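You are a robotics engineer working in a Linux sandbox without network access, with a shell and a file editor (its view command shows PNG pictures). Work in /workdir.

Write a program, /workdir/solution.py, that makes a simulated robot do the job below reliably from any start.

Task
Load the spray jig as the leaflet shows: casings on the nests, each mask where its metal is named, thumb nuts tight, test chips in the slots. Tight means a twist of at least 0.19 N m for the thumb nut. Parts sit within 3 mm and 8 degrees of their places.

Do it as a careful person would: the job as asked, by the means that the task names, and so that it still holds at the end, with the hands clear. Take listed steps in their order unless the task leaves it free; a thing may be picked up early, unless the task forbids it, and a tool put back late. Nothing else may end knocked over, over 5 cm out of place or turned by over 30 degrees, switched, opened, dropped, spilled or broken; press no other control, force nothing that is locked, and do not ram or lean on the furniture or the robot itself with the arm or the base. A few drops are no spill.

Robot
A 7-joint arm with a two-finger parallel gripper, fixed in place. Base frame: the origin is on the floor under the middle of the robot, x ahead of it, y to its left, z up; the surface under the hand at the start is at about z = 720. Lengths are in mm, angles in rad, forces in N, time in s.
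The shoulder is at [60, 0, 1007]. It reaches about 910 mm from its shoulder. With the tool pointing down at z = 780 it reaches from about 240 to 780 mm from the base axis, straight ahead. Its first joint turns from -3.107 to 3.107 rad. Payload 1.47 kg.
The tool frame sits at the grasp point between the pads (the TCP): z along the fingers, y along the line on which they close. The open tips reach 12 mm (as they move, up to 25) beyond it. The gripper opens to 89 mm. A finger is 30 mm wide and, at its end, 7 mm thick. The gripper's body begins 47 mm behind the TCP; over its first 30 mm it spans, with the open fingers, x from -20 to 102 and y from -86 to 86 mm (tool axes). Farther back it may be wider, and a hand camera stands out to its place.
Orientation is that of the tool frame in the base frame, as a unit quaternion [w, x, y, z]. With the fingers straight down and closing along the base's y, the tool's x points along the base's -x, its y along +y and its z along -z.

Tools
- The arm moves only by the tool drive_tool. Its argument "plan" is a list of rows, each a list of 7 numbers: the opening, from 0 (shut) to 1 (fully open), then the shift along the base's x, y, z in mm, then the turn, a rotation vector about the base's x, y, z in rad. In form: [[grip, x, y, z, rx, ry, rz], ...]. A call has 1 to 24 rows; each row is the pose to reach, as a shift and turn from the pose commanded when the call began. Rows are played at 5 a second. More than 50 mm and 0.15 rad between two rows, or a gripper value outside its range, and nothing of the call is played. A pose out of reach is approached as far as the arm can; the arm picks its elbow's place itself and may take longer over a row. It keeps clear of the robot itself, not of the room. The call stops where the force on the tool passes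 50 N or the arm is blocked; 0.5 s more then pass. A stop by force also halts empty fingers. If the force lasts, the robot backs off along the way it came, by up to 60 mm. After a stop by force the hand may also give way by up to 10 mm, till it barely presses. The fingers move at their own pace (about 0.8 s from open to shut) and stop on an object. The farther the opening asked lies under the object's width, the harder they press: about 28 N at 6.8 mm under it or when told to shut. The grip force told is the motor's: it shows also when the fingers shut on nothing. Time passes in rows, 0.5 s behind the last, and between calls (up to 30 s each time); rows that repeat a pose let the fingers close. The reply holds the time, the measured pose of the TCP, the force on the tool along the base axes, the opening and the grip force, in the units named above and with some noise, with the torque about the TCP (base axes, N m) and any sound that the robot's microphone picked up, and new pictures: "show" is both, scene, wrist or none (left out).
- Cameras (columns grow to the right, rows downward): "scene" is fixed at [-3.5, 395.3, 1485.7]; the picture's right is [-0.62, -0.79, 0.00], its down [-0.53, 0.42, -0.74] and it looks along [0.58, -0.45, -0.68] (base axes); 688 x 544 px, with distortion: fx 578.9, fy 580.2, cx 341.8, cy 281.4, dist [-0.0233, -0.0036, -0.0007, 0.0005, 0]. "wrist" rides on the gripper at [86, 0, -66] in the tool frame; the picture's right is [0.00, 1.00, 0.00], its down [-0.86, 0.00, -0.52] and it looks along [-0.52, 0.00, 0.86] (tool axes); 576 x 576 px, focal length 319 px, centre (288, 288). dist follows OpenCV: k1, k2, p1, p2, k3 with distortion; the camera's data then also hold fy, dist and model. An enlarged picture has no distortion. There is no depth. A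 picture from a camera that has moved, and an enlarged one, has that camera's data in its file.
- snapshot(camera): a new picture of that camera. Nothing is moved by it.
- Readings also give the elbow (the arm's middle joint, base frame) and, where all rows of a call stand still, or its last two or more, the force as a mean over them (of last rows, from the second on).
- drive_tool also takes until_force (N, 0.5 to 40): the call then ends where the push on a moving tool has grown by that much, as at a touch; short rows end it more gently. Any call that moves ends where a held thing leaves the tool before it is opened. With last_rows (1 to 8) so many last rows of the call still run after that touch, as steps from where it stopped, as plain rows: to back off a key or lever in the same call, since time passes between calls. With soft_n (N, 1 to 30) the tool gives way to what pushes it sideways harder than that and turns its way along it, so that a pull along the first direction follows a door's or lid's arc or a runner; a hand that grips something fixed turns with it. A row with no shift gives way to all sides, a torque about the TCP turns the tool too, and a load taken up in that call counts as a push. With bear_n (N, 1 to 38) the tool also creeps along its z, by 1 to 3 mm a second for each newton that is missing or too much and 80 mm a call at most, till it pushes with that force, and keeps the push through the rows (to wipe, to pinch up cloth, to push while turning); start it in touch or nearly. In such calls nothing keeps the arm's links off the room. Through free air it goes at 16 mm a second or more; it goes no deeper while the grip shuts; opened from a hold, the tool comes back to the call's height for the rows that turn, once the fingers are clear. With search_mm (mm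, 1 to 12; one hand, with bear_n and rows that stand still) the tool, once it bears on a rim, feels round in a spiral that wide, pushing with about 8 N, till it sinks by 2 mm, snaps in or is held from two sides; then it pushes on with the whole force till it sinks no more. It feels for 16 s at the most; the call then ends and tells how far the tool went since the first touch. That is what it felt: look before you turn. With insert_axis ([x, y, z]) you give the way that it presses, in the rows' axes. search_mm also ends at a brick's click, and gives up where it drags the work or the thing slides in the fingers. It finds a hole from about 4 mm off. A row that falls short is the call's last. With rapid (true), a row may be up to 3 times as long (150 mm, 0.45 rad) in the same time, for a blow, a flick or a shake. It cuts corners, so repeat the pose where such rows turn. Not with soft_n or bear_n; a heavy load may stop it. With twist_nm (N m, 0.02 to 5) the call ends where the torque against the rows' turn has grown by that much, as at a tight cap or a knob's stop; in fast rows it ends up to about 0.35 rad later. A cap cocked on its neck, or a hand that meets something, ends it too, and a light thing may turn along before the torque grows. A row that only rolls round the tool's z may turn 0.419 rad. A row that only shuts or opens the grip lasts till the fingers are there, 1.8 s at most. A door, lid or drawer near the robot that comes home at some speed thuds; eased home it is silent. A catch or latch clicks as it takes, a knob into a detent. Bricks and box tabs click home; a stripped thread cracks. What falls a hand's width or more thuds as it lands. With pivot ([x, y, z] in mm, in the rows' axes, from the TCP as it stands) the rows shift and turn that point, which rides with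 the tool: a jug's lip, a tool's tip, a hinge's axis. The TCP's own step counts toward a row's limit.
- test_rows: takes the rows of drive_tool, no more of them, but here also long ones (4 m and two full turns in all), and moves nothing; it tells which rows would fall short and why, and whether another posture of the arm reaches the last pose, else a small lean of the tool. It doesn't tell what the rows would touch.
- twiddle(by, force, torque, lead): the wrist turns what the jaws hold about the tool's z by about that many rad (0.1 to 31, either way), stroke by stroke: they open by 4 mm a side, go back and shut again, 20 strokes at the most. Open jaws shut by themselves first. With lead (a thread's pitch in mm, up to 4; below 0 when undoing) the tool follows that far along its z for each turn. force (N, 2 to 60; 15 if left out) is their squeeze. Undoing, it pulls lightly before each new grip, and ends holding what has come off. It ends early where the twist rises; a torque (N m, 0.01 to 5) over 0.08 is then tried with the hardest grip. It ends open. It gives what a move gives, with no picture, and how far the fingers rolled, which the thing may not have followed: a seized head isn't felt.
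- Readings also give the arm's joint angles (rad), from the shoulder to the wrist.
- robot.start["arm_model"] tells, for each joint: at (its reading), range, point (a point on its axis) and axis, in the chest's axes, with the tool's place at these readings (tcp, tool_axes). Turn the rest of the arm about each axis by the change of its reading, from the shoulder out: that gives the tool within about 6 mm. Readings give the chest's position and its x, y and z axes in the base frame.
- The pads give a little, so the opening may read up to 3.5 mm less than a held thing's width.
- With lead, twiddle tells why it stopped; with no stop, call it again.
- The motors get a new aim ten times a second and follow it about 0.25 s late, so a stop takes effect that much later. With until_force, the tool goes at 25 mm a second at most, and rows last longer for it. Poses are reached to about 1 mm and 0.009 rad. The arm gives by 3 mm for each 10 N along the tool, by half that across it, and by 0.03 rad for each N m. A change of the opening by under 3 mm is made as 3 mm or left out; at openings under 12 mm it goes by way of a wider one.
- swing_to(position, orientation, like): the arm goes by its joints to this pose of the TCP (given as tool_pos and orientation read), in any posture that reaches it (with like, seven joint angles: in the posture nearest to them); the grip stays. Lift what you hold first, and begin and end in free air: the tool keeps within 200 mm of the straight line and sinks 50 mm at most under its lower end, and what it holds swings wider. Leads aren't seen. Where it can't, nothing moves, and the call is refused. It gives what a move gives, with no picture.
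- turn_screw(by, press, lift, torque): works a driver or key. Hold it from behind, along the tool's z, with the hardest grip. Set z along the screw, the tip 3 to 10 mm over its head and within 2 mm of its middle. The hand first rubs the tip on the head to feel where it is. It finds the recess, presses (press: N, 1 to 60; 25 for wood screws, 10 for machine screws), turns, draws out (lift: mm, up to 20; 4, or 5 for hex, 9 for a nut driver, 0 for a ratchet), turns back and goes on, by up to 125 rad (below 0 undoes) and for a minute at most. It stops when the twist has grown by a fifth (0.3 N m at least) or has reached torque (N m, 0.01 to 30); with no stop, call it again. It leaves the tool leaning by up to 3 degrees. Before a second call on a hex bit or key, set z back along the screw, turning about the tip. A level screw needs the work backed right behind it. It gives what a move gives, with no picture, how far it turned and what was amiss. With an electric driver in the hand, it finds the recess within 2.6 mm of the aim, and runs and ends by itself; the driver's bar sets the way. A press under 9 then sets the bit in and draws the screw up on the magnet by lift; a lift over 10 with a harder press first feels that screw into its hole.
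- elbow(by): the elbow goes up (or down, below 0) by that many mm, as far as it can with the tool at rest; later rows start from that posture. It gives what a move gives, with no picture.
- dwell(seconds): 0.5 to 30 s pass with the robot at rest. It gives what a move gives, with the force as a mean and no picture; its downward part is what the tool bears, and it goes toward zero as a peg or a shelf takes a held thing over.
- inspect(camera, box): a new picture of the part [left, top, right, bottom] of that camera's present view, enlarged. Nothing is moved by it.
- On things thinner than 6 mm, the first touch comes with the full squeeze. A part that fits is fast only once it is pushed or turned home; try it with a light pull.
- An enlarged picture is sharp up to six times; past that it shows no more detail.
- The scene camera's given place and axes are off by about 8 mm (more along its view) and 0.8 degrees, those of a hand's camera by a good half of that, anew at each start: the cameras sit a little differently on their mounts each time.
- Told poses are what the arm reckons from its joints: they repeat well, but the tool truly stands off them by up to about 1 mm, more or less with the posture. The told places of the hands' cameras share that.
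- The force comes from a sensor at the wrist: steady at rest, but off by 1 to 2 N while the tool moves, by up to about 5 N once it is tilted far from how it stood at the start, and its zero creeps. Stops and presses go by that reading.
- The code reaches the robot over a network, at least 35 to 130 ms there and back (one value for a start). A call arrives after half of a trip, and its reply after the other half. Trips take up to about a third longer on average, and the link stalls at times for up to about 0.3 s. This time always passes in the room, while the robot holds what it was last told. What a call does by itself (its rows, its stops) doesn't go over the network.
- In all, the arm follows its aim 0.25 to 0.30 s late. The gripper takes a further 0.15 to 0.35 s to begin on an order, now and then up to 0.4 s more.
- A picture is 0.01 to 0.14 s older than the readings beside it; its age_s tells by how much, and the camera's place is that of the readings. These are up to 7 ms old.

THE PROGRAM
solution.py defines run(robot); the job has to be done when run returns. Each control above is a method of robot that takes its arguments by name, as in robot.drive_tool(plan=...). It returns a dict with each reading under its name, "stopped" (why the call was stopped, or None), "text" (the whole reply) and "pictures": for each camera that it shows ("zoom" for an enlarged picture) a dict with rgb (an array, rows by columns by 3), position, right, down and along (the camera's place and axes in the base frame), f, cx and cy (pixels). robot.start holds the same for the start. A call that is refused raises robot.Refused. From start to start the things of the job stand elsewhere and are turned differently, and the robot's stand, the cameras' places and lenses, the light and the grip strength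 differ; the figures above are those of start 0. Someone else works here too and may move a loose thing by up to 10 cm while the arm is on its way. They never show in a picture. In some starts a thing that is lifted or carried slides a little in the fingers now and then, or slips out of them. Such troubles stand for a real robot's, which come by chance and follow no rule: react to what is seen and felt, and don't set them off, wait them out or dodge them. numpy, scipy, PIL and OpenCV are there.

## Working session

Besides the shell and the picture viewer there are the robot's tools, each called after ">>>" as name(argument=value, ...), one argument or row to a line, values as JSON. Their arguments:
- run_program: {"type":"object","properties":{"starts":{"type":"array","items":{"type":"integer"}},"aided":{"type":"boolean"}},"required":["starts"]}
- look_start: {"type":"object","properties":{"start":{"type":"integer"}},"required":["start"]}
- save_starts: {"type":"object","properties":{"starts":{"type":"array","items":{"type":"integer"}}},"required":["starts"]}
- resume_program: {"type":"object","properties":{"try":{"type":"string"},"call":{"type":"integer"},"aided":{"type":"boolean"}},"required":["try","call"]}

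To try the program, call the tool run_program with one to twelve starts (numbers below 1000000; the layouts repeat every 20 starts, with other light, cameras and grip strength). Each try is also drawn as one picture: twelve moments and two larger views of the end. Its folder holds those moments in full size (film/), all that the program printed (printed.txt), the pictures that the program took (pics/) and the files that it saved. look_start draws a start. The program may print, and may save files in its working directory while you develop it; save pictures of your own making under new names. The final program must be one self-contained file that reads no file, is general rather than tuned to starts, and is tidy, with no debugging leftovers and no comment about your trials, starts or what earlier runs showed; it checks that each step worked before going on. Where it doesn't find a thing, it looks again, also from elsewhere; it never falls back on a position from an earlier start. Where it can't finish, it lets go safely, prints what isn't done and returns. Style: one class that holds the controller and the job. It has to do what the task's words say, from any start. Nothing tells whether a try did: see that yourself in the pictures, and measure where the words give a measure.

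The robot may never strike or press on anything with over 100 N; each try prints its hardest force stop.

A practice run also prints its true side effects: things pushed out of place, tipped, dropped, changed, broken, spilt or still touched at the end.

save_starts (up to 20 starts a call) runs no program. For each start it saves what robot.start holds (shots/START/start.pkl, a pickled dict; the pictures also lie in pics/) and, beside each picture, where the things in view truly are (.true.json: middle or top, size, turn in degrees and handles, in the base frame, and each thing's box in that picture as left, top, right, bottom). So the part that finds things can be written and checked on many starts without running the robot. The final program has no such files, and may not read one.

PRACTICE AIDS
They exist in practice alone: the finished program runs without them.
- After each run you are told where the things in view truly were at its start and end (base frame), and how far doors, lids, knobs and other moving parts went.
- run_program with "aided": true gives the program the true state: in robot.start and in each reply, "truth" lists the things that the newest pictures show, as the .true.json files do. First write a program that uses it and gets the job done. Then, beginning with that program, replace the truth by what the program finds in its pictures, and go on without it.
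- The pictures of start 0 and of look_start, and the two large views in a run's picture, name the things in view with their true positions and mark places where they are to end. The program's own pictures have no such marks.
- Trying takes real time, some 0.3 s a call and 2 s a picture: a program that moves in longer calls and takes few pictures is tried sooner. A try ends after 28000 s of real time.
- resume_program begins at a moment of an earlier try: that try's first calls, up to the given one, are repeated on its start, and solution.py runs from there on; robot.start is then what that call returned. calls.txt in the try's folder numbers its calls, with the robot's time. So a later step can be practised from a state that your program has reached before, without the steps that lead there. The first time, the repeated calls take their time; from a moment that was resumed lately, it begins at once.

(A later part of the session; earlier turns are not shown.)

```bash
cd /workdir && wc -l work/vis.py work/ctl.py work/harness.py work/h_drop.py && cat work/vis.py
```

```text
  448 work/vis.py
 1023 work/ctl.py
   92 work/harness.py
   36 work/h_drop.py
 1599 total
"""Load the spray jig in the leaflet's order: casings, masks, thumb nuts, test chips.

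Things are found by matching their outlines in the hand camera's pictures. Poses are
4 x 4 matrices; lengths are in mm, angles in rad.
"""
from functools import lru_cache
from itertools import permutations, product
from types import SimpleNamespace

import cv2
import numpy as np
from numpy.linalg import inv, norm
from scipy.spatial.transform import Rotation

X, Y, Z = np.eye(3)


# ---------------------------------------------------------------- geometry

def pose(shift=(0, 0, 0), turn=(0, 0, 0)):
    matrix = np.eye(4)
    matrix[:3, :3] = cv2.Rodrigues(np.array(turn, float))[0]
    matrix[:3, 3] = shift
    return matrix


def frame(origin, y, z):
    """The pose whose z axis lies along z and whose y axis is nearest to y."""
    z = unit(z)
    x = unit(np.cross(y, z))
    matrix = pose(origin)
    matrix[:3, :3] = np.column_stack([x, np.cross(z, x), z])
    return matrix


def unit(vectors):
    return vectors / (norm(vectors, axis=-1, keepdims=True) + 1e-12)


def apply(matrix, points):
    return np.asarray(points, float) @ matrix[:3, :3].T + matrix[:3, 3]


def turn_of(matrix):
    return Rotation.from_matrix(matrix[:3, :3]).as_rotvec()


def nudged(matrix, shift=(0, 0, 0), turn=(0, 0, 0)):
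    """The pose shifted, and turned about its own origin, along the outer axes."""
    result = pose(turn=turn) @ matrix
    result[:3, 3] = matrix[:3, 3] + shift
    return result


def towards(heading):
    return np.array([np.cos(heading), np.sin(heading), 0])


def arc(centre, radius, z, start=0, stop=345, count=24):
    angles = np.radians(np.linspace(start, stop, count))
    return np.column_stack([centre[0] + radius * np.cos(angles),
                            centre[1] + radius * np.sin(angles), np.full(count, z)])


def rectangle(centre, half_x, half_y, z):
    signs = ((1, 1), (-1, 1), (-1, -1), (1, -1))
    return np.array([[centre[0] + i * half_x, centre[1] + j * half_y, z] for i, j in signs], float)


def block(centre, half_x, half_y, bottom, top):
    return np.vstack([rectangle(centre, half_x, half_y, z) for z in (bottom, top)])


def lattice(low, high, spacing):
    """Points that fill the box between two corners."""
    sides = [np.linspace(a, b, int(np.ceil((b - a) / spacing)) + 1) for a, b in zip(low, high)]
    return np.array(list(product(*sides)))


def wrapped(angle):
    return (angle + np.pi) % (2 * np.pi) - np.pi


# ---------------------------------------------------------------- the things

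def shape(name, solids, marks=(), shown=0.6, **traits):
    """Convex solids, and marks: loops on them, each with the side from which it shows. A full
    score needs the share shown of its outline in sight."""
    points = np.vstack(solids)
    return SimpleNamespace(name=name, solids=solids, marks=marks, shown=shown, points=points,
                           body=lattice(points.min(axis=0), points.max(axis=0), 9),
                           radius=norm(points, axis=1).max(), **traits)


def grip(centre, axis, width, wall):
    """The jaws close on centre along the axis; the vector wall spans what the pads can hold."""
    return SimpleNamespace(centre=np.array(centre, float), axis=axis, width=width, length=norm(wall),
                           wall=centre + np.linspace(-0.5, 0.5, 21)[:, None] * wall)


def casing_ring(inset, z):
    return np.vstack([arc((13.5, 0), 4 - inset, z, -60, 60, 7),
                      arc((-8.5, 7), 9 - inset, z, 60, 180, 7),
                      arc((-8.5, -7), 9 - inset, z, 180, 300, 7)])


def mask_shape(metal, colour):
    marks = [(rectangle((0, 0), 51.7, 26.85, 11), Z), (arc((0, 0), 3.6, 11), Z),
             (rectangle((0, 0), 49.5, 24.5, -11), -Z)]
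    grips = [grip((x, 0, 2), Y, 54, 17 * Z) for x in (0, -20, 20, -38, 38)]
    grips += [grip((x, y, 0), Z, 22, 15 * Y) for x in (0, -30, 30) for y in (-19, 19)]
    return shape(metal + " mask", [block((0, 0), 51.7, 26.85, -11, 11)], marks, colour=colour,
                 grips=grips, turns=spins(2), rests=[-Z, X, -X])


def chip_solid(bottom):
    """A chip, from the height bottom up; its edges are bevelled."""
    return np.vstack([block((0, 0), 11.4, 0.9, bottom, 20), block((0, 0), 12, 0.9, bottom + 0.6, 19.4),
                      block((0, 0), 11.4, 1.5, bottom + 0.6, 19.4)])


def spins(count):
    return [pose(turn=2 * np.pi * i / count * Z) for i in range(count)]


# colour: logs of the brightness, of red to green and of blue to green, each against the mat's,
# and how far the brightness may stray. turns: those that leave the part looking the same.
# rests: the directions that may face the ground when it is set down, the right one first.
CASING = shape(
    "casing",
    [np.vstack([casing_ring(*level) for level in ((0, -7.5), (0, 3.35), (1, 6.25), (3.3, 7.5))])],
    [(casing_ring(inset, -7.5), -Z) for inset in (0, 2.3)], colour=(0.45, 0.25, 0.12, 0.3),
    grips=[grip((-5.5, 1.8 * side, -2), towards(-side * np.pi / 3), 30.1, 10 * Z) for side in (1, -1)]
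    + [grip((0.3, -4.8 * side, -2), towards(side * np.pi / 6), 35.5, 7 * Z) for side in (1, -1)]
    + [grip((-8.5, 0, -2), Y, 32, 8 * Z)],
    turns=spins(1), rests=[-Z, -X, towards(np.pi / 3), towards(-np.pi / 3)])
MASKS = [mask_shape("copper", (0, 0.67, -0.17, 0.8)), mask_shape("brass", (0.1, 0.35, -0.45, 0.8)),
         mask_shape("steel", (0.1, 0.22, 0.13, 0.8))]
NUT = shape(
    "thumb nut",
    [np.vstack([arc((0, 0), *level) for level in ((8, -8), (12.35, -3), (12.35, 7), (11.9, 8))])],
    [(arc((0, 0), radius, z), np.sign(z) * Z)
     for radius, z in ((3.3, 8), (11.9, 8), (3.3, -8), (7.8, -8), (11.9, -3))],
    colour=(-1.0, 0.24, 0.14, 0.5),
    grips=[grip((0, 0, 2), towards(heading), 26, 10 * Z) for heading in np.arange(12) * np.pi / 12],
    turns=spins(24), rests=[-Z, *arc((0, 0), 1, 0, 0, 315, 8)])
CHIP = shape(
    "test chip", [chip_solid(-20)], colour=(0.3, 0.24, 0.12, 0.5),
    grips=[grip((0, 0, z), X, 24, 15 * Z) for z in (12, -12)],
    turns=[pose(turn=np.pi * axis) for axis in (0 * Z, Z, X, Y)], rests=[Y, -Y])
CHIP_HEAD = shape("test chip", [chip_solid(-5.5)])
HOLDER = shape("chip holder", [block((0, 0), 50, 12, -9, 9)], [(rectangle((0, 0), 50, 12, 9), Z)],
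               colour=(0.4, 0.27, 0.09, 0.35), turns=spins(2))
STAGES = ("casing", "mask", "nut", "chip")

STATIONS = (-85, 0, 85)
SLOTS = (-137.2, 137.2)
LABEL_X = -60.15


def jig_shape():
    """The jig stands on the mat, its origin under the middle stud and its y along the row."""
    solids, marks = [block((-4.8, 0), 62, 149, 0, 10.2)], []
    for y in STATIONS:
        solids.append(block((0, y), 49.2, 24.2, 10.2, 13.1))
        corner = arc((19.55, 6.95), 5.3, 24.5, 60, 180, 7)
        nest = np.vstack([(42, 0, 24.5), corner, corner[::-1] * (1, -1, 1)])
        marks += [nest * (side, 1, 1) + y * Y for side in (1, -1)]
        marks += [rectangle((LABEL_X, y), 6.3, 25.2, 10.2), arc((0, y), 2.25, 39)]
    for y in SLOTS:
        marks += [rectangle((0, y), 18, 8, 25.7), rectangle((0, y), 12.26, 1.63, 25.7)]
    return shape("jig", solids, [(loop, Z) for loop in marks], shown=0.2)


JIG = jig_shape()


def reach_of_tips(opening):
    """How far the finger tips stand beyond the TCP; they swing on links as they open."""
    return np.sqrt(55 ** 2 - (opening / 2 - 9) ** 2) - 30.04


def finger_sections(opening):
    """A finger's thickness from its tip to the palm, as (z, thickness) in the tool's axes."""
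    tip = reach_of_tips(opening)
    return (tip, 7), (tip - 32, 13), (tip - 44, 26), (-47, 55 - opening / 6.4)


def hand_solids(opening):
    """The fingers and the palm, as far as they block the camera's view."""
    finger = np.vstack([rectangle((0, (opening + thick) / 2), 15, thick / 2, z)
                        for z, thick in finger_sections(opening)])
    links = [finger[first:first + 8] * (1, side, 1) for side in (1, -1) for first in (0, 4, 8)]
    return links + [rectangle((0, 0), 32, 40, -47)]


@lru_cache(None)
def hand_points(opening):
    """Points all over the hand, its camera and the wrist, for keeping clear of things."""
    levels, thicknesses = np.array(finger_sections(opening))[::-1].T
    finger = np.vstack([
        lattice((-15, opening / 2, z), (15, opening / 2 + np.interp(z, levels, thicknesses), z), spacing)
        for z, spacing in zip(levels[-1] - (0, 4, 10, 20, 32, 44, 56), (4, 4, 5, 5, 6, 8, 10))])
    body = [lattice((-21, -86, -77), (21, 86, -47), 16), lattice((30, -28, -77), (106, 28, -47), 16)]
    wrist = [arc((0, 0), 48, z, 0, 330, 12) for z in range(-250, -80, 30)]
    return np.vstack([finger, finger * (1, -1, 1), *body, *wrist])


def resting(kind, down, yaw, spot):
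    """The pose of a thing that stands on the spot with its direction down facing the ground."""
    matrix = pose(turn=yaw * Z) @ frame((0, 0, 0), Y if abs(down[1]) < 0.8 else Z, -down).T
    return nudged(matrix, spot - apply(matrix, kind.points)[:, 2].min() * Z)


def yaws(kind, step=0.175):
    """Headings that together show every look of a thing that stands upright."""
    return [0] if kind is NUT else np.arange(0, 2 * np.pi / min(len(kind.turns), 2), step)


def all_ways(kind, spot):
    """Poses of a thing on the spot, lying every which way."""
    downs = [-Z, Z] + [down for z in np.sin(np.arange(-3, 4) * np.pi / 8)
                       for down in arc((0, 0), np.sqrt(1 - z * z), z, 0, 330, 12)[:1 if kind is NUT else None]]
    return [resting(kind, down, yaw, spot) for down in downs for yaw in np.arange(24) * np.pi / 12]


def misfit(kind, actual, wanted):
    """How far apart two poses of a thing are: the distance, and the least turn between them."""
    if kind is NUT:
        turn = np.arccos(np.clip(actual[:3, 2] @ wanted[:3, 2], -1, 1))
    else:
        turn = min(norm(turn_of(inv(wanted @ same) @ actual)) for same in kind.turns)
    return norm(actual[:3, 3] - wanted[:3, 3]), turn


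# ---------------------------------------------------------------- pictures

def make_view(picture, camera):
    rgb = cv2.GaussianBlur(picture["rgb"].astype(np.float32), (0, 0), 0.8)
    red, green, blue = cv2.split(rgb)
    tones = np.dstack([0.3 * red + 0.59 * green + 0.11 * blue, 2.5 * (red - green), 2 * (blue - green)])
    return SimpleNamespace(rgb=rgb, tones=tones, camera=camera, f=picture["f"],
                           centre=np.array([picture["cx"], picture["cy"]]) - 0.5,
                           clear=np.ones(rgb.shape[:2], np.uint8), ground=None)


def pixels(view, points):
    """Where points given in the camera's axes show."""
    return view.f * points[..., :2] / np.maximum(points[..., 2:], 1) + view.centre


def project(view, points):
    return pixels(view, apply(inv(view.camera), points))


def onto_level(view, uv, z):
    """The points at height z that these pixels show."""
    uv = np.atleast_2d(uv)
    rays = np.column_stack([(uv - view.centre) / view.f, np.ones(len(uv))]) @ view.camera[:3, :3].T
    return view.camera[:3, 3] + rays * (z - view.camera[2, 3]) / rays[:, 2:]


def sample(image, uv, border=cv2.BORDER_REPLICATE):
    return cv2.remap(image, uv.astype(np.float32), None, cv2.INTER_LINEAR, borderMode=border)


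def covered(view, solids, margin=0):
    """The pixels that these convex solids (base frame) cover."""
    image = np.zeros(view.clear.shape, np.uint8)
    for solid in solids:
        uv = np.clip(project(view, solid), -4000, 4000).round().astype(np.int32)
        cv2.fillConvexPoly(image, cv2.convexHull(uv), 1)
    return cv2.dilate(image, np.ones((2 * margin + 1,) * 2, np.uint8)) > 0


def without(view, solids):
    """The same view, blind to where these solids show."""
    return SimpleNamespace(**{**vars(view), "clear": view.clear * ~covered(view, solids, 3)})


def in_sight(view, points):
    """Which points (base frame) are neither under nor behind the view's ground, a height map."""
    rays = points + unit(view.camera[:3, 3] - points) * np.arange(3, 50, 4)[:, None, None]
    return (rays[..., 2] > view.ground(rays)).all(axis=0)


def greens(view):
    red, green, blue = cv2.split(view.rgb)
    return (green ** 2 > 1.25 * red * blue) & (green > 1.05 * red + 2) & (green < 1.8 * red) & (green > blue)


def colours(view):
    """Each pixel's colour against the mat's, which takes out the light and the camera's cast."""
    if not hasattr(view, "colours"):
        logs = np.log(view.rgb + 2)
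        mat = greens(view)
        logs -= np.median(logs[mat] if mat.any() else logs[0], axis=0)
        view.colours = np.dstack([logs[..., 1], logs[..., 0] - logs[..., 1], logs[..., 2] - logs[..., 1]])
    return view.colours


def colour_gap(colour, wanted):
    return norm((colour - np.array(wanted[:3], np.float32)) / (wanted[3], 0.11, 0.11), axis=-1)


def colour_of(view, solids):
    inside = covered(view, solids) & (view.clear > 0)
    return np.median(colours(view)[inside], axis=0) if inside.any() else np.zeros(3)


def outline(kind, eye, spacing):
    """Points and tangents along the edges of a thing, seen from eye (in the thing's axes)."""
    gaze = unit(-eye)
    across = unit(np.cross(gaze, (0.31, 0.95, 0.04)))
    basis = np.column_stack([across, np.cross(gaze, across), gaze])
    loops = [loop for loop, side in kind.marks if unit(eye - loop[0]) @ side > 0.3]
    for solid in kind.solids:
        seen = (solid - eye) @ basis
        flat = (1000 * seen[:, :2] / seen[:, 2:]).astype(np.float32)
        loops.append(solid[cv2.convexHull(flat, returnPoints=False)[:, 0]])
    starts = np.vstack(loops)
    runs = np.vstack([np.roll(loop, -1, axis=0) for loop in loops]) - starts
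    lengths = norm(runs @ basis[:, :2], axis=1) + 1e-9
    ends = np.cumsum(lengths)
    steps = np.arange(min(spacing, ends[-1]) / 2, ends[-1], spacing)
    edge = np.searchsorted(ends, steps)
    share = 1 - (ends[edge] - steps) / lengths[edge]
    return starts[edge] + runs[edge] * share[:, None], unit(runs[edge])


def find_edges(view, uv, along, reach):
    """Look across each outline point for the nearest clear edge: offset in pixels, contrast."""
    across = along[:, ::-1] * (-1, 1)
    steps = np.arange(-np.ceil(reach) - 1.5, np.ceil(reach) + 1.6, 0.5)
    grid = uv[:, None] + across[:, None] * steps[:, None]
    profile = sum(sample(view.tones, grid + side * along[:, None]) for side in (-1.5, 0, 1.5)) / 3
    slope = norm(profile[:, 2:] - profile[:, :-2], axis=2)
    left, middle, right, steps = slope[:, :-2], slope[:, 1:-1], slope[:, 2:], steps[2:-2]
    contrast = middle / (profile[:, 2:-2, 0] + 25)
    merit = np.sqrt(contrast) * (middle > left) * (middle >= right) * np.exp(-0.7 * (steps / reach) ** 2)
    best = np.arange(len(uv)), merit.argmax(axis=1)
    bend = np.minimum(left[best] - 2 * middle[best] + right[best], -1e-6)
    offset = steps[best[1]] + np.clip(0.25 * (left[best] - right[best]) / bend, -0.25, 0.25)
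    return offset, contrast[best] * (merit[best] > 0)


def observe(view, kind, placed, reach):
    """Pair the outline of a thing (pose in the camera's axes) with edges up to reach mm away."""
    points, tangents = outline(kind, inv(placed)[:3, 3], np.clip(kind.radius / 18, 1.2, 3))
    seen = apply(placed, points)
    uv = pixels(view, seen)
    along = unit(pixels(view, apply(placed, points + 0.1 * tangents)) - uv)
    pixel = max(np.median(seen[:, 2]), 30) / view.f
    offset, contrast = find_edges(view, uv, along, max(1.5, reach / pixel))
    across = along[:, ::-1] * (-1, 1)
    clear = sample(view.clear, uv[None], cv2.BORDER_CONSTANT)[0] > 0
    if view.ground:
        clear &= in_sight(view, apply(view.camera, seen))
    return SimpleNamespace(points=points, across=across, uv=uv + across * offset[:, None], pixel=pixel,
                           gap=offset * pixel, clear=clear,
                           weight=clear * np.clip(contrast / 0.03 - 0.6, 0, 1))


def adjust(views, kind, placing, spread, reach):
    """Find the values, each about 0 +- spread, with which placing(index, values) lays the
    outline on the edges in the views. Also gives the share of the outline that is borne out."""
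    spread = np.array(spread, float)
    free = np.flatnonzero(spread)
    values = np.zeros(len(spread))
    for span in np.geomspace(reach, 0.6, 6):
        found = [observe(view, kind, placing(i, values), span) for i, view in enumerate(views)]

        def gaps(trial):
            return np.concatenate([
                ((pixels(view, apply(placing(i, trial), seen.points)) - seen.uv) * seen.across).sum(axis=1)
                * seen.pixel for i, (view, seen) in enumerate(zip(views, found))])

        gap = gaps(values)
        slopes = np.column_stack([gaps(values + step) - gap for step in np.diag(spread / 1000)[free]]) * 1000
        trust = np.concatenate([seen.weight / (0.1 + 0.5 * seen.pixel) ** 2 for seen in found])
        change = np.zeros(len(free))
        for _ in range(4):
            weighted = slopes.T * (trust / (1 + ((gap + slopes @ change) / (0.35 * span)) ** 2))
            change = -np.linalg.solve(weighted @ slopes + np.eye(len(free)),
                                      weighted @ gap + values[free] / spread[free])
        values[free] += change * spread[free]
    found = [observe(view, kind, placing(i, values), 0.6) for i, view in enumerate(views)]
    agreed = sum((seen.weight * np.exp(-(seen.gap / (0.6 + 0.7 * seen.pixel)) ** 4)).sum() for seen in found)
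    return values, agreed / sum(max(seen.clear.sum(), kind.shown * len(seen.clear)) for seen in found)


def refine(views, kind, start, spread, reach=2.5, axes=None):
    """The best pose near start, and its score. The spread holds three shifts along and three
    turns about the axes, which are the base's, through the thing, if none are given."""
    inverses = [inv(view.camera) for view in views]
    axes = pose(start[:3, 3]) if axes is None else axes
    within = inv(axes) @ start

    def moved(values):
        return axes @ pose(values[:3], values[3:]) @ within

    values, score = adjust(views, kind, lambda i, values: inverses[i] @ moved(values), spread, reach)
    return moved(values), score


def evidence(views, kind, placed, score):
    """How much speaks for a pose with this score: more, the more edges it accounts for."""
    edges = sum(len(outline(kind, apply(inv(placed), view.camera[:3, 3]), 2)[0]) for view in views)
    return (score - 0.67) * edges


def scan(view, kind, guesses, reach, normal=Z):
    """Slide each of the guessed poses, which lie close together, by up to reach across the
    view. Gives (score, pose), best first; the poses stay in their planes about the normal."""
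    eye, middle = view.camera[:3, 3], guesses[0][:3, 3]
    gaze = frame(eye, view.camera[:3, 1], middle - eye)
    pixel = min(kind.radius / 17, 3.5)
    focal = norm(middle - eye) / pixel
    slide, body = int(reach / pixel) + 1, int(1.2 * kind.radius / pixel) + 2
    size = 2 * (slide + body) + 1
    fine = int(np.clip(np.ceil(view.f / focal), 1, 6))
    steps = ((np.arange(size * fine) + 0.5) / fine - size / 2) / focal
    rays = np.dstack([*np.meshgrid(steps, steps), np.ones((size * fine,) * 2)])
    uv = pixels(view, 1000 * rays @ (inv(view.camera) @ gaze)[:3, :3].T)
    patch = cv2.resize(sample(view.tones, uv), (size, size), interpolation=cv2.INTER_AREA)
    clear = sample(view.clear, uv[fine // 2::fine, fine // 2::fine], cv2.BORDER_CONSTANT) > 0

    slope = cv2.Sobel(patch, -1, 1, 0) + 1j * cv2.Sobel(patch, -1, 0, 1)
    edge = (slope ** 2).sum(axis=2) / (8 * (patch[..., 0] + 25)) ** 2
    edge /= np.abs(edge) + 0.035 ** 2
    ways = np.exp(-2j * np.pi * np.arange(12) / 12)[:, None, None]
    merit = np.where(clear, np.clip((edge * ways).real * 1.5 - 0.4, 0, 1), 0.3).astype(np.float32)
    windows = np.lib.stride_tricks.sliding_window_view(merit, (2 * slide + 1,) * 2, axis=(1, 2))

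    results, to_gaze = [], inv(gaze)
    for guess in guesses:
        points, tangents = outline(kind, apply(inv(guess), eye), 2 * pixel)
        here, ahead = (seen[:, :2] / seen[:, 2:] * focal for seen in
                       (apply(to_gaze @ guess, points + step * tangents) for step in (0, 0.1)))
        way = np.round(np.arctan2(*(ahead - here).T[::-1]) * 12 / np.pi + 6).astype(int) % 12
        column, row = np.clip(here.round().astype(int) + body, 0, 2 * body).T
        scores = windows[way, row, column].mean(axis=0)
        row, column = np.unravel_index(scores.argmax(), scores.shape)
        ray = apply(to_gaze, guess[:3, 3])
        ray = gaze[:3, :3] @ (ray / ray[2] + np.array([column - slide, row - slide, 0]) / focal)
        place = eye + ray * ((guess[:3, 3] - eye) @ normal) / (ray @ normal)
        results.append((scores.max(), nudged(guess, place - guess[:3, 3])))
    return sorted(results, key=lambda result: -result[0])
```

```bash
cd /workdir && sed -n 1,520p work/ctl.py
```

```text
# ---------------------------------------------------------------- the robot at work

FULL_OPENING = 89.0
ROOM_TO_GRIP = 10.0      # how much wider than a part the jaws open
WRIST_BACK = 247.0       # from the TCP to the middle of the wrist
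WRIST_REACH = 700.0      # from the shoulder to the wrist
MAT_THICKNESS = 8.0
CELL = 2.0               # of the height map
FINAL_TWISTS = (0.34, 0.32, 0.3)     # N m, well over the 0.19 asked for; the lower ones for a weak grip
NUT_WIDTH = 26.0
THREAD_RUN = 6.0         # from where a nut catches down to the mask
MOST_MISHAPS = 25
TURNED_OVER = pose(turn=np.pi * X)
SEARCH_REACH = 70.0      # how far round a spot a part is sought from close by
# Where a part is tried in turn, ahead of and beside the place that the camera gives.
SEARCH_PATTERN = ((0, 0), (1, 0), (-1, 0), (0, 1), (0, -1), (2, 0), (-2, 0), (3, 0), (-3, 0), (0, 0))


def heading_of(tool):
    """The level direction in which the hand's camera stands out."""
    return np.arctan2(tool[..., 0, 1], -tool[..., 1, 1])


def hand_pose(position, heading, lean):
    """Fingers down, then leaning so that the camera's side rises."""
    out = towards(heading)
    return frame(position, np.cross(out, Z), np.sin(lean) * out - np.cos(lean) * Z)


def solids_of(thing):
    return [apply(thing.pose, solid) for solid in thing.kind.solids]


def pose_of(seat):
    return seat.base.pose @ seat.offset if seat.base else seat.offset


def make_seat(kind, base, offset, depth=0.0):
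    """A place for a part, on the jig or the holder, or (with no base) on the mat. The part is
    guided over the last depth mm of its way down."""
    return SimpleNamespace(kind=kind, base=base, offset=offset, depth=depth, done=False)


def make_goal(seat, turn, cost=0.0):
    return SimpleNamespace(seat=seat, turn=turn, pose=pose_of(seat) @ turn, cost=cost)


def holds_on(kind, placed):
    """Each grip on a part in this pose, with each pose of the tool that can take it."""
    holds = []
    for hold, side in product(kind.grips, (1, -1)):
        across = side * placed[:3, :3] @ hold.axis
        if abs(across[2]) < 0.7:
            plumb = frame(apply(placed, hold.centre), across, across * across[2] - Z)
            holds += [(hold, plumb @ pose(turn=lean * Y)) for lean in np.arange(-0.64, 1.3, 0.08)]
    return holds


def bites(hold, tool, placed):
    """Shifts of the tool, in its own axes, that put the pads on the part; the best come first."""
    tip = reach_of_tips(hold.width)
    shifts = lattice((-4, 0, -tip - 4), (4, 0, -tip + 12), 1) * (3, 1, 1)
    wall = apply(inv(tool) @ placed, hold.wall) - shifts[:, None]
    bitten = hold.length * ((np.abs(wall[..., 0]) < 15) & (wall[..., 2] < tip)).mean(axis=1)
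    costs = 0.25 * np.maximum(10 - bitten, 0) + 0.03 * (hold.length - bitten) + 0.03 * np.abs(shifts[:, 0])
    costs += 0.004 * shifts[:, 2] + 0.1
    return [SimpleNamespace(shift=shifts[i], cost=costs[i]) for i in np.argsort(costs) if bitten[i] > 2.5]


def clear_bites(options, width, tool, height, gap):
    """Those of the bites with which the hand, shut or opened, stays so far over the height map."""
    if not options:
        return []
    points = apply(tool, np.vstack([hand_points(width), hand_points(width + ROOM_TO_GRIP)]))
    shifts = np.array([bite.shift for bite in options]) @ tool[:3, :3].T
    points = points[points[:, 2] < height(points).max() + 45] + shifts[:, None]
    room = (points[..., 2] - height(points)).min(axis=1, initial=99)
    return [bite for bite, over in zip(options, room) if over > gap]


class JigLoader:
    """Finds the jig and the parts, and moves the parts onto it one by one.

    A step that goes wrong raises RuntimeError; the job then takes stock and tries again.
    """

    def __init__(self, robot):
        self.robot = robot
        self.reading = robot.start
        self.aim = self.tool
        self.opening = FULL_OPENING
        self.shoulder = np.array(robot.start["chest position"]) + 60 * X
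        self.mount = inv(self.tool) @ self.told_camera(robot.start["pictures"]["wrist"])
        self.level = 720.0 + MAT_THICKNESS
        self.mat = None
        self.jig = self.holder = None
        self.seats, self.holder_seats, self.parts = [], [], []
        self.bare = []
        self.held = None
        self.astray = None
        self.mishaps = 0
        self.random = np.random.default_rng(0)

    # ------------------------------------------------------------ the job

    def run(self):
        try:
            self.find_mat()
            self.find_jig()
            self.take_stock()
            self.work()
        except Exception as trouble:
            print("Giving up:", trouble)
        self.finish()

    def work(self):
        """Fill the seats stage by stage; check the jig after each stage and after each mishap."""
        checked = STAGES[0]
        while True:
            try:
                if self.astray:
                    self.recover()
                stage = next((stage for stage in STAGES if self.open_seats(stage)), "done")
                if stage != checked:
                    self.check_jig()
                    checked = stage
                if stage == "done":
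                    return
                self.do_step(self.open_seats(stage))
            except (RuntimeError, self.robot.Refused) as trouble:
                print("Trying again:", trouble)
                self.mishaps += 1
                if self.mishaps > MOST_MISHAPS:
                    raise
                self.astray, checked = self.astray or SimpleNamespace(kind=None), None

    def open_seats(self, stage):
        return [seat for seat in self.seats if seat.kind.name.endswith(stage) and not seat.done]

    def do_step(self, seats):
        for seat in seats:
            if self.part_on(seat):
                self.screw_down(self.part_on(seat))
                return
        loose = [part for part in self.parts
                 if any(seat.kind is part.kind for seat in seats) and not self.is_loaded(part)]
        if not loose:
            raise RuntimeError(f"no {seats[0].kind.name} is in sight")
        part = min(loose, key=lambda part: norm(part.pose[:2, 3] - self.jig.pose[:2, 3])
                   + self.random.uniform(0, 5 * self.mishaps))
        plan = self.plan(part, [seat for seat in seats if seat.kind is part.kind])
        self.pick(part, plan)
        self.put(plan.goal.seat, plan.goal.turn)

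    def is_loaded(self, part):
        return part.seat is not None and part.seat.base is self.jig

    def over_jig(self, placed):
        at = apply(inv(self.jig.pose), placed[:3, 3])
        return np.all((at > JIG.points.min(axis=0))[:2] & (at < JIG.points.max(axis=0))[:2])

    def part_on(self, seat):
        return next((part for part in self.parts if part.seat is seat), None)

    def check_jig(self):
        """See from above that every part on the jig that is not covered still sits in its place."""
        view = self.look_at(self.jig.pose[:3, 3], 250, lean=0.45)
        self.follow(self.jig, view)
        for part in filter(self.is_loaded, self.parts):
            points = apply(part.pose, part.kind.points)
            hidden = np.mean(self.height_map(2, but=part)(points) > points[:, 2].max())
            if hidden < 0.25 and not self.sits(part, view):
                self.lose(part, f"a {part.kind.name} is off its place")

    def lose(self, part, reason):
        """Forget a part, note where to look for it, and break off the present step."""
        if part.seat:
            part.seat.done = False
        self.parts = [other for other in self.parts if other is not part]
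        self.astray = part
        raise RuntimeError(reason)

    def recover(self):
        self.free_hand()
        lost, self.astray = self.astray, None
        if not (lost.kind and self.search_near(lost.kind, lost.pose[:3, 3])):
            self.take_stock()

    def free_hand(self):
        """Set down whatever is held, and get the open hand up and clear."""
        if self.held:
            self.set_aside()
        self.jaws(min(max(self.opening, self.reading["opening"] + 6), FULL_OPENING))
        self.move(nudged(self.aim, max(0, self.level + 95 - self.aim[2, 3]) * Z), 20)

    def finish(self):
        try:
            self.free_hand()
            if self.jig:
                self.travel(self.viewpoint(self.jig.pose[:3, 3], 330))
        except (RuntimeError, self.robot.Refused) as trouble:
            print("The hand could not be cleared:", trouble)
        missing = [seat.kind.name for seat in self.seats if not seat.done]
        if missing or not self.seats:
            print("Not done:", ", ".join(missing) or "anything")
        else:
            print("The jig is loaded.")

    # ------------------------------------------------------------ moving

    @property
    def tool(self):
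        w, x, y, z = self.reading["orientation"]
        return pose(self.reading["tool_pos"], Rotation.from_quat([x, y, z, w]).as_rotvec())

    def drive(self, poses, **options):
        """Play the poses as rows. Tells whether the tool got to the last of them."""
        for first in range(0, len(poses), 20):
            batch = poses[first:first + 20]
            rows = [[self.opening / FULL_OPENING, *(goal - self.aim)[:3, 3].tolist(),
                     *turn_of(goal @ inv(self.aim)).tolist()] for goal in batch]
            self.reading = self.robot.drive_tool(plan=rows, **options)
            miss, twist = (self.tool - batch[-1])[:3, 3], turn_of(self.tool @ inv(batch[-1]))
            arrived = not self.reading["stopped"] and norm(miss) < 5 and norm(twist) < 0.05
            steered = arrived and "bear_n" not in options
            self.aim = nudged(batch[-1], 0.25 * miss, 0.25 * twist) if steered else self.tool
            self.check_held()
            if not arrived:
                return False
        return True

    def check_held(self):
        if self.held and self.reading["opening"] < self.held.width - 5.5:
            part, inside, self.held = self.held.part, self.held.inside, None
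            part.pose = self.tool @ inside
            self.lose(part, f"the {part.kind.name} slipped out of the fingers")

    def blend(self, start, goal):
        """The poses on the way to goal, by share; the wrist turns the way it has room for."""
        swing = wrapped(self.bearing(goal) - self.bearing(start))
        spin = wrapped(heading_of(goal) - heading_of(start))
        roll = self.reading["joint angles"][6] + wrapped(
            self.bearing(start) - self.bearing(self.aim) - heading_of(start) + heading_of(self.aim))
        if abs(spin) > 0.3:
            spin = min((spin + extra for extra in (0, 2 * np.pi, -2 * np.pi)),
                       key=lambda spin: abs(roll + swing - spin))
        tilt = turn_of(pose(turn=-spin * Z) @ goal @ inv(start))
        shift = (goal - start)[:3, 3]

        def at(share):
            return nudged(nudged(start, share * shift, share * tilt), turn=share * spin * Z)

        return at, abs(spin) + norm(tilt)

    def bearing(self, tool):
        wrist = tool[..., :3, 3] - WRIST_BACK * tool[..., :3, 2]
        return np.arctan2(wrist[..., 1], wrist[..., 0] - self.shoulder[0])

    def rows_to(self, goal, step):
        at, turn = self.blend(self.aim, goal)
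        count = int(max(norm((goal - self.aim)[:3, 3]) / step, turn / 0.135)) + 1
        return [at((row + 1) / count) for row in range(count)]

    def move(self, goal, step=40):
        for _ in range(2):
            if self.drive(self.rows_to(goal, step) + [goal]):
                return
            if self.reading["stopped"]:
                break
        raise RuntimeError(self.reading["stopped"] or "the arm fell short of a pose")

    def square_up(self):
        """With the hand high up, bring the arm into its plain posture, the elbow on top."""
        bearing = float(self.bearing(self.tool))
        like = [bearing, 0.2, 0, 1.7, 0, 1.3, float(wrapped(bearing - heading_of(self.tool)))]
        self.reading = self.robot.swing_to(
            position=self.reading["tool_pos"], orientation=self.reading["orientation"], like=like)
        self.aim = self.tool

    def feel_to(self, goal, step=2.0, force=4):
        """Move slowly till something is touched. Tells how far from the goal the tool ended."""
        self.drive(self.rows_to(goal, step), until_force=force)
        return norm((self.tool - goal)[:3, 3])

    def jaws(self, opening):
        self.opening = float(opening)
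        self.drive([self.aim] * 2)

    def strain(self, tools):
        """How awkward tool poses are for the arm; infinite where it cannot take them."""
        wrist = tools[..., :3, 3] - WRIST_BACK * tools[..., :3, 2]
        stretch = norm(wrist - self.shoulder, axis=-1)
        tilt = np.arccos(np.clip(-tools[..., 2, 2], -1, 1))
        roll = np.abs(wrapped(heading_of(tools) - self.bearing(tools)))
        cost = tilt * (1 + tilt) + 4 * np.abs(tools[..., 2, 1]) + 0.15 * roll ** 2
        cost += np.maximum(stretch - WRIST_REACH + 15, 0) / 50
        return np.where((stretch < WRIST_REACH) & (stretch > 280) & (roll < 2.6) & (tilt < 1.3), cost, np.inf)

    def things(self):
        return [thing for thing in (self.jig, self.holder, *self.parts) if thing]

    def part_solids(self):
        return [solid for part in self.parts for solid in solids_of(part)]

    def height_map(self, margin, but=None):
        """A function that gives the top of whatever stands within margin of points. A margin
        below 0 shrinks things instead."""
        corner = self.mat.min(axis=0)[:2] - 300
        top = np.full(((self.mat.max(axis=0)[:2] + 300 - corner) / CELL).astype(int)[::-1],
                      self.level - MAT_THICKNESS, np.float32)
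        bodies = [apply(thing.pose, body) for thing in self.things() if thing is not but
                  for body in thing.kind.solids + [loop for loop, _ in thing.kind.marks]]
        for body in [self.mat * (1, 1, 0) + self.level * Z] + sorted(bodies, key=lambda body: body[:, 2].max()):
            cells = ((body[:, :2] - corner) / CELL).round().astype(np.int32)
            cv2.fillConvexPoly(top, cv2.convexHull(cells), max(float(body[:, 2].max()), self.level))
        # The leaflet leans away behind the mat.
        behind = corner[0] + CELL * np.arange(top.shape[1]) - self.mat[:, 0].max() - 15
        top = np.maximum(top, self.level + np.minimum(2.5 * behind, 160).astype(np.float32))
        disc = cv2.getStructuringElement(cv2.MORPH_ELLIPSE, (2 * round(abs(margin) / CELL) + 1,) * 2)
        top = cv2.dilate(top, disc) if margin > 0 else cv2.erode(top, disc)

        def height(points):
            cells = np.clip(((points[..., :2] - corner) / CELL + 0.5).astype(int), 0, np.array(top.shape[::-1]) - 1)
            return top[cells[..., 1], cells[..., 0]]

        return height

    def lowest(self, tool, cloud, height):
        """The least height of the TCP at which the cloud, given in the tool's axes, is clear."""
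        points = apply(tool, cloud)
        return tool[2, 3] + (height(points) - points[:, 2]).max()

    def travel(self, goal):
        """Take the empty hand to a pose, well over everything on the way."""
        rows = self.rows_to(goal, 40)
        height, cloud = self.height_map(12), hand_points(self.opening)
        safe = max(self.lowest(row, cloud, height) for row in [self.aim] + rows) + 25
        for end in (self.aim, goal):
            if end[2, 3] < safe - 1:
                self.move(nudged(end, (safe - end[2, 3]) * Z))
        self.move(goal)

    def carry(self, goal):
        """Take the held part to just over the goal: low, and round things rather than over them."""
        height = self.height_map(6, but=self.held.part)
        load = apply(self.held.inside, self.held.part.kind.body)
        cloud = np.vstack([hand_points(self.held.width), load])
        start = self.aim
        at, _ = self.blend(start, goal)

        def leg(first, last):
            count = int(max(norm((last - first)[:2, 3]) / 9, 10 * norm(turn_of(last @ inv(first))))) + 2
            way, _ = self.blend(first, last)
            tools = [way(share) for share in np.linspace(0, 1, count)]
            z = max(self.lowest(tool, cloud, height) for tool in tools) + 10
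            reachable = all(norm(nudged(tool, (z - tool[2, 3]) * Z)[:3] @ (0, 0, -WRIST_BACK, 1) - self.shoulder)
                            < WRIST_REACH + 3 for tool in tools[1:-1])
            drop = z + apply(last, cloud)[:, 2].min() - last[2, 3] - self.level
            clutter = np.mean([height(apply(tool, load)) > self.level + 5 for tool in tools])
            cost = (norm((last - first)[:2, 3]) + 15) * (1 + (drop / 15) ** 2 + 30 * clutter)
            cost += 1e6 * (not reachable)
            return SimpleNamespace(end=last, z=z, cost=cost)

        def detours(middle, share):
            return [nudged(at(share), (middle - at(share))[:3, 3] + offset)
                    for radius in (55, 90, 130, 170) for offset in arc((0, 0), radius, 0, 0, 315, 8)]

        routes = [[leg(start, goal)]]
        exits = sorted((leg(start, via) for via in detours(start, 0.1)), key=lambda way: way.cost)[:6]
        for last in sorted((SimpleNamespace(via=via, way=leg(via, goal)) for via in detours(goal, 1)),
                           key=lambda entry: entry.way.cost)[:6]:
            routes.append([leg(start, last.via), last.way])
            routes += [[first, leg(first.end, last.via), last.way] for first in exits]
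        for way in min(routes, key=lambda route: sum(way.cost for way in route)):
            for end, step in ((self.aim, 12), (way.end, 28)):
                self.move(nudged(end, (way.z - end[2, 3]) * Z), step)
        self.move(nudged(goal, (self.lowest(goal, cloud, height) + 8 - goal[2, 3]) * Z), 12)

    # ------------------------------------------------------------ looking

    @staticmethod
    def told_camera(picture):
        return frame(picture["position"], np.array(picture["down"]), np.array(picture["along"]))

    def look(self, box=None):
        """A picture from the hand, or an enlarged part of it; the hand itself is blanked out."""
        if box is None:
            picture = self.robot.snapshot(camera="wrist")["pictures"]["wrist"]
        else:
            picture = self.robot.inspect(camera="wrist", box=box)["pictures"]["zoom"]
        view = make_view(picture, self.tool @ self.mount)
        view.tool = self.tool
        hand = hand_solids(self.reading["opening"] - 2)
        return without(view, [apply(self.tool, solid) for solid in hand])

    def viewpoint(self, point, distance, heading=0.0, lean=0.3):
        """The tool's pose for looking at a point, or the nearest to it within reach."""
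        tool = hand_pose((0, 0, 0), heading, lean)
        gaze = (tool @ self.mount)[:3, :3] @ unit(np.array([0, -0.24, 1]))
        tool[:3, 3] = point - distance * gaze - (tool @ self.mount)[:3, 3]
        tool[2, 3] = max(tool[2, 3], self.level + 100)
        while norm(tool[:3] @ (0, 0, -WRIST_BACK, 1) - self.shoulder) > WRIST_REACH - 10:
            tool[:3, 3] += 5 * unit(self.shoulder - tool[:3, 3]) * (1, 1, 0)
        return tool

    def look_at(self, point, distance, heading=0.0, lean=0.3):
        self.travel(self.viewpoint(point, distance, heading, lean))
        return self.look()

    def mat_in(self, views):
        """The corners of the rectangle round the mat's green in these views."""
        points = []
        for view in views:
            green = cv2.morphologyEx(greens(view) * view.clear, cv2.MORPH_OPEN, np.ones((5, 5), np.uint8))
            count, labels, stats, _ = cv2.connectedComponentsWithStats(green)
            areas = stats[:, cv2.CC_STAT_AREA] * (np.arange(count) > 0)
            rows, columns = np.nonzero((areas > max(0.15 * areas.max(), 500))[labels])
            points.append(onto_level(view, np.column_stack([columns, rows]), self.level))
        points = np.vstack(points)[:, :2].astype(np.float32)
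        points = points[norm(points, axis=1) < 1100]
        if len(points) < 500:
            return None
        return np.column_stack([cv2.boxPoints(cv2.minAreaRect(points)), np.full(4, self.level)])

    def find_mat(self):
        picture = self.robot.start["pictures"]["scene"]
        self.mat = self.mat_in([make_view(picture, self.told_camera(picture))])
        if self.mat is None:
            # Take what lies within reach ahead, and let the hand's camera go over it.
            self.mat = rectangle((self.shoulder[0] + 520, 0), 200, 430, self.level)
        self.jaws(FULL_OPENING)
        self.drive(self.rows_to(self.viewpoint(self.mat.mean(axis=0), 330), 40))

    def overview(self, shift=(0, 0, 0), lean=0.3):
        """Pictures from high over the mat, from one end of it to the other."""
        length = max((self.mat[1] - self.mat[0], self.mat[2] - self.mat[1]), key=norm)
        spots = [self.mat.mean(axis=0) + share * length + shift for share in (-0.29, 0, 0.29)]
        if norm(spots[0] - self.aim[:3, 3]) > norm(spots[-1] - self.aim[:3, 3]):
            spots.reverse()
        if self.opening < FULL_OPENING:
            self.jaws(FULL_OPENING)
        if abs(self.reading["joint angles"][2]) > 0.3:
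            self.travel(self.viewpoint(self.mat.mean(axis=0), 330))
            self.square_up()
        return [self.look_at(spot, 330, lean=lean) for spot in spots]

    def find_jig(self):
        """Find the jig, and use it to measure how the hand's camera truly sits on its mount."""
        for shift in (0 * X, -70 * X, 40 * X):
            views = self.overview(shift)
            best = SimpleNamespace(score=0)
            for view, rise in product(views, (-20, 0, 20)):
                spot = onto_level(view, view.centre * (1, 0.76), self.level + rise)[0]
                _, guess = scan(view, JIG, [pose(spot, yaw * Z) for yaw in np.arange(0, np.pi, 0.06)], 150)[0]
                for turn in spins(2):
                    found, score = refine([view], JIG, guess @ turn, (10, 10, 15, 0.01, 0.01, 0.05), 6)
                    if score > best.score:
                        best = SimpleNamespace(score=score, pose=frame(found[:3, 3], found[:3, 1], Z), view=view)
            if best.score > 0.7 and self.calibrate(best.pose, best.view):
                for view in views:
                    view.camera = view.tool @ self.mount
                self.mat = self.mat_in(views)
                return
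        raise RuntimeError("the jig was not found")

    def calibrate(self, jig, first_view):
        views = [first_view] + [self.look_at(jig[:3, 3], 215, heading, lean)
                                for heading, lean in ((-1.4, 0), (0, 0.55), (0, -0.2), (1.4, 0))]
        mount = self.mount

        def placing(index, values):
            camera = views[index].tool @ mount @ pose(values[4:7], values[7:])
            return inv(camera) @ nudged(jig, values[:3], values[3] * Z)

        for reach in (14, 6, 2):
            values, score = adjust(views, JIG, placing, (10, 10, 15, 0.03, 6, 6, 6, 0.012, 0.012, 0.012), reach)
            jig, mount = nudged(jig, values[:3], values[3] * Z), mount @ pose(values[4:7], values[7:])
        if score < 0.75:
            return False
        self.mount, self.level = mount, jig[2, 3]
        self.jig = SimpleNamespace(kind=JIG, pose=jig)
        first_view.camera = first_view.tool @ mount
        self.lay_out_seats(first_view)
        return True

    def lay_out_seats(self, view):
        """Each station's label has the colour of the metal that it names."""
        labels = [colour_of(view, [apply(self.jig.pose, rectangle((LABEL_X, y), 5, 24, 10.2))]) for y in STATIONS]
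        masks = min(permutations(MASKS), key=lambda order: sum(
            norm(label[1:] - mask.colour[1:3]) for label, mask in zip(labels, order)))
        for y, mask in zip(STATIONS, masks):
            self.seats += [make_seat(CASING, self.jig, turn @ pose((28, y * turn[1, 1], 22)), 10.5) for turn in spins(2)]
            self.seats += [make_seat(mask, self.jig, pose((0, y, 21)), 19),
                           make_seat(NUT, self.jig, pose((0, y, 46)), 1.5)]
        self.seats += [make_seat(CHIP, self.jig, pose((0, y, 32)), 13.7) for y in SLOTS]

    def follow(self, base, view):
        """Bring the pose of the jig or the holder, and of what sits on it, up to date."""
        view = without(view, self.part_solids())
        found, score = refine([view], base.kind, base.pose, (1.5, 1.5, 0.3, 0, 0, 0.008), 2.5)
        if score < 0.45:
            return False
        for part in self.parts:
            if part.seat and part.seat.base is base:
                part.pose = found @ inv(base.pose) @ part.pose
        base.pose = found
        return True

    def candidates(self, view, kind, guesses, spacing=50):
        """Spots in the view where the thing's colour and outline show: (score, pose), best first."""
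        alike = cv2.blur((colour_gap(colours(view), kind.colour) < 2) * view.clear.astype(np.float32), (13, 13))
        alike = cv2.dilate(alike, np.ones((spacing, spacing), np.uint8))
        found = []
        for spot in lattice(self.mat.min(axis=0) - (100, 75, 0), self.mat.max(axis=0) + (25, 75, 0), spacing):
            if sample(alike, project(view, spot)[None, None], cv2.BORDER_CONSTANT)[0, 0] > 0.4:
                score, guess = scan(view, kind, [nudged(guess, spot) for guess in guesses], 0.58 * spacing)[0]
                if score > 0.45 and colour_gap(colour_of(view, [apply(guess, kind.points)]), kind.colour) < 2.6:
                    found.append((score, guess))
```

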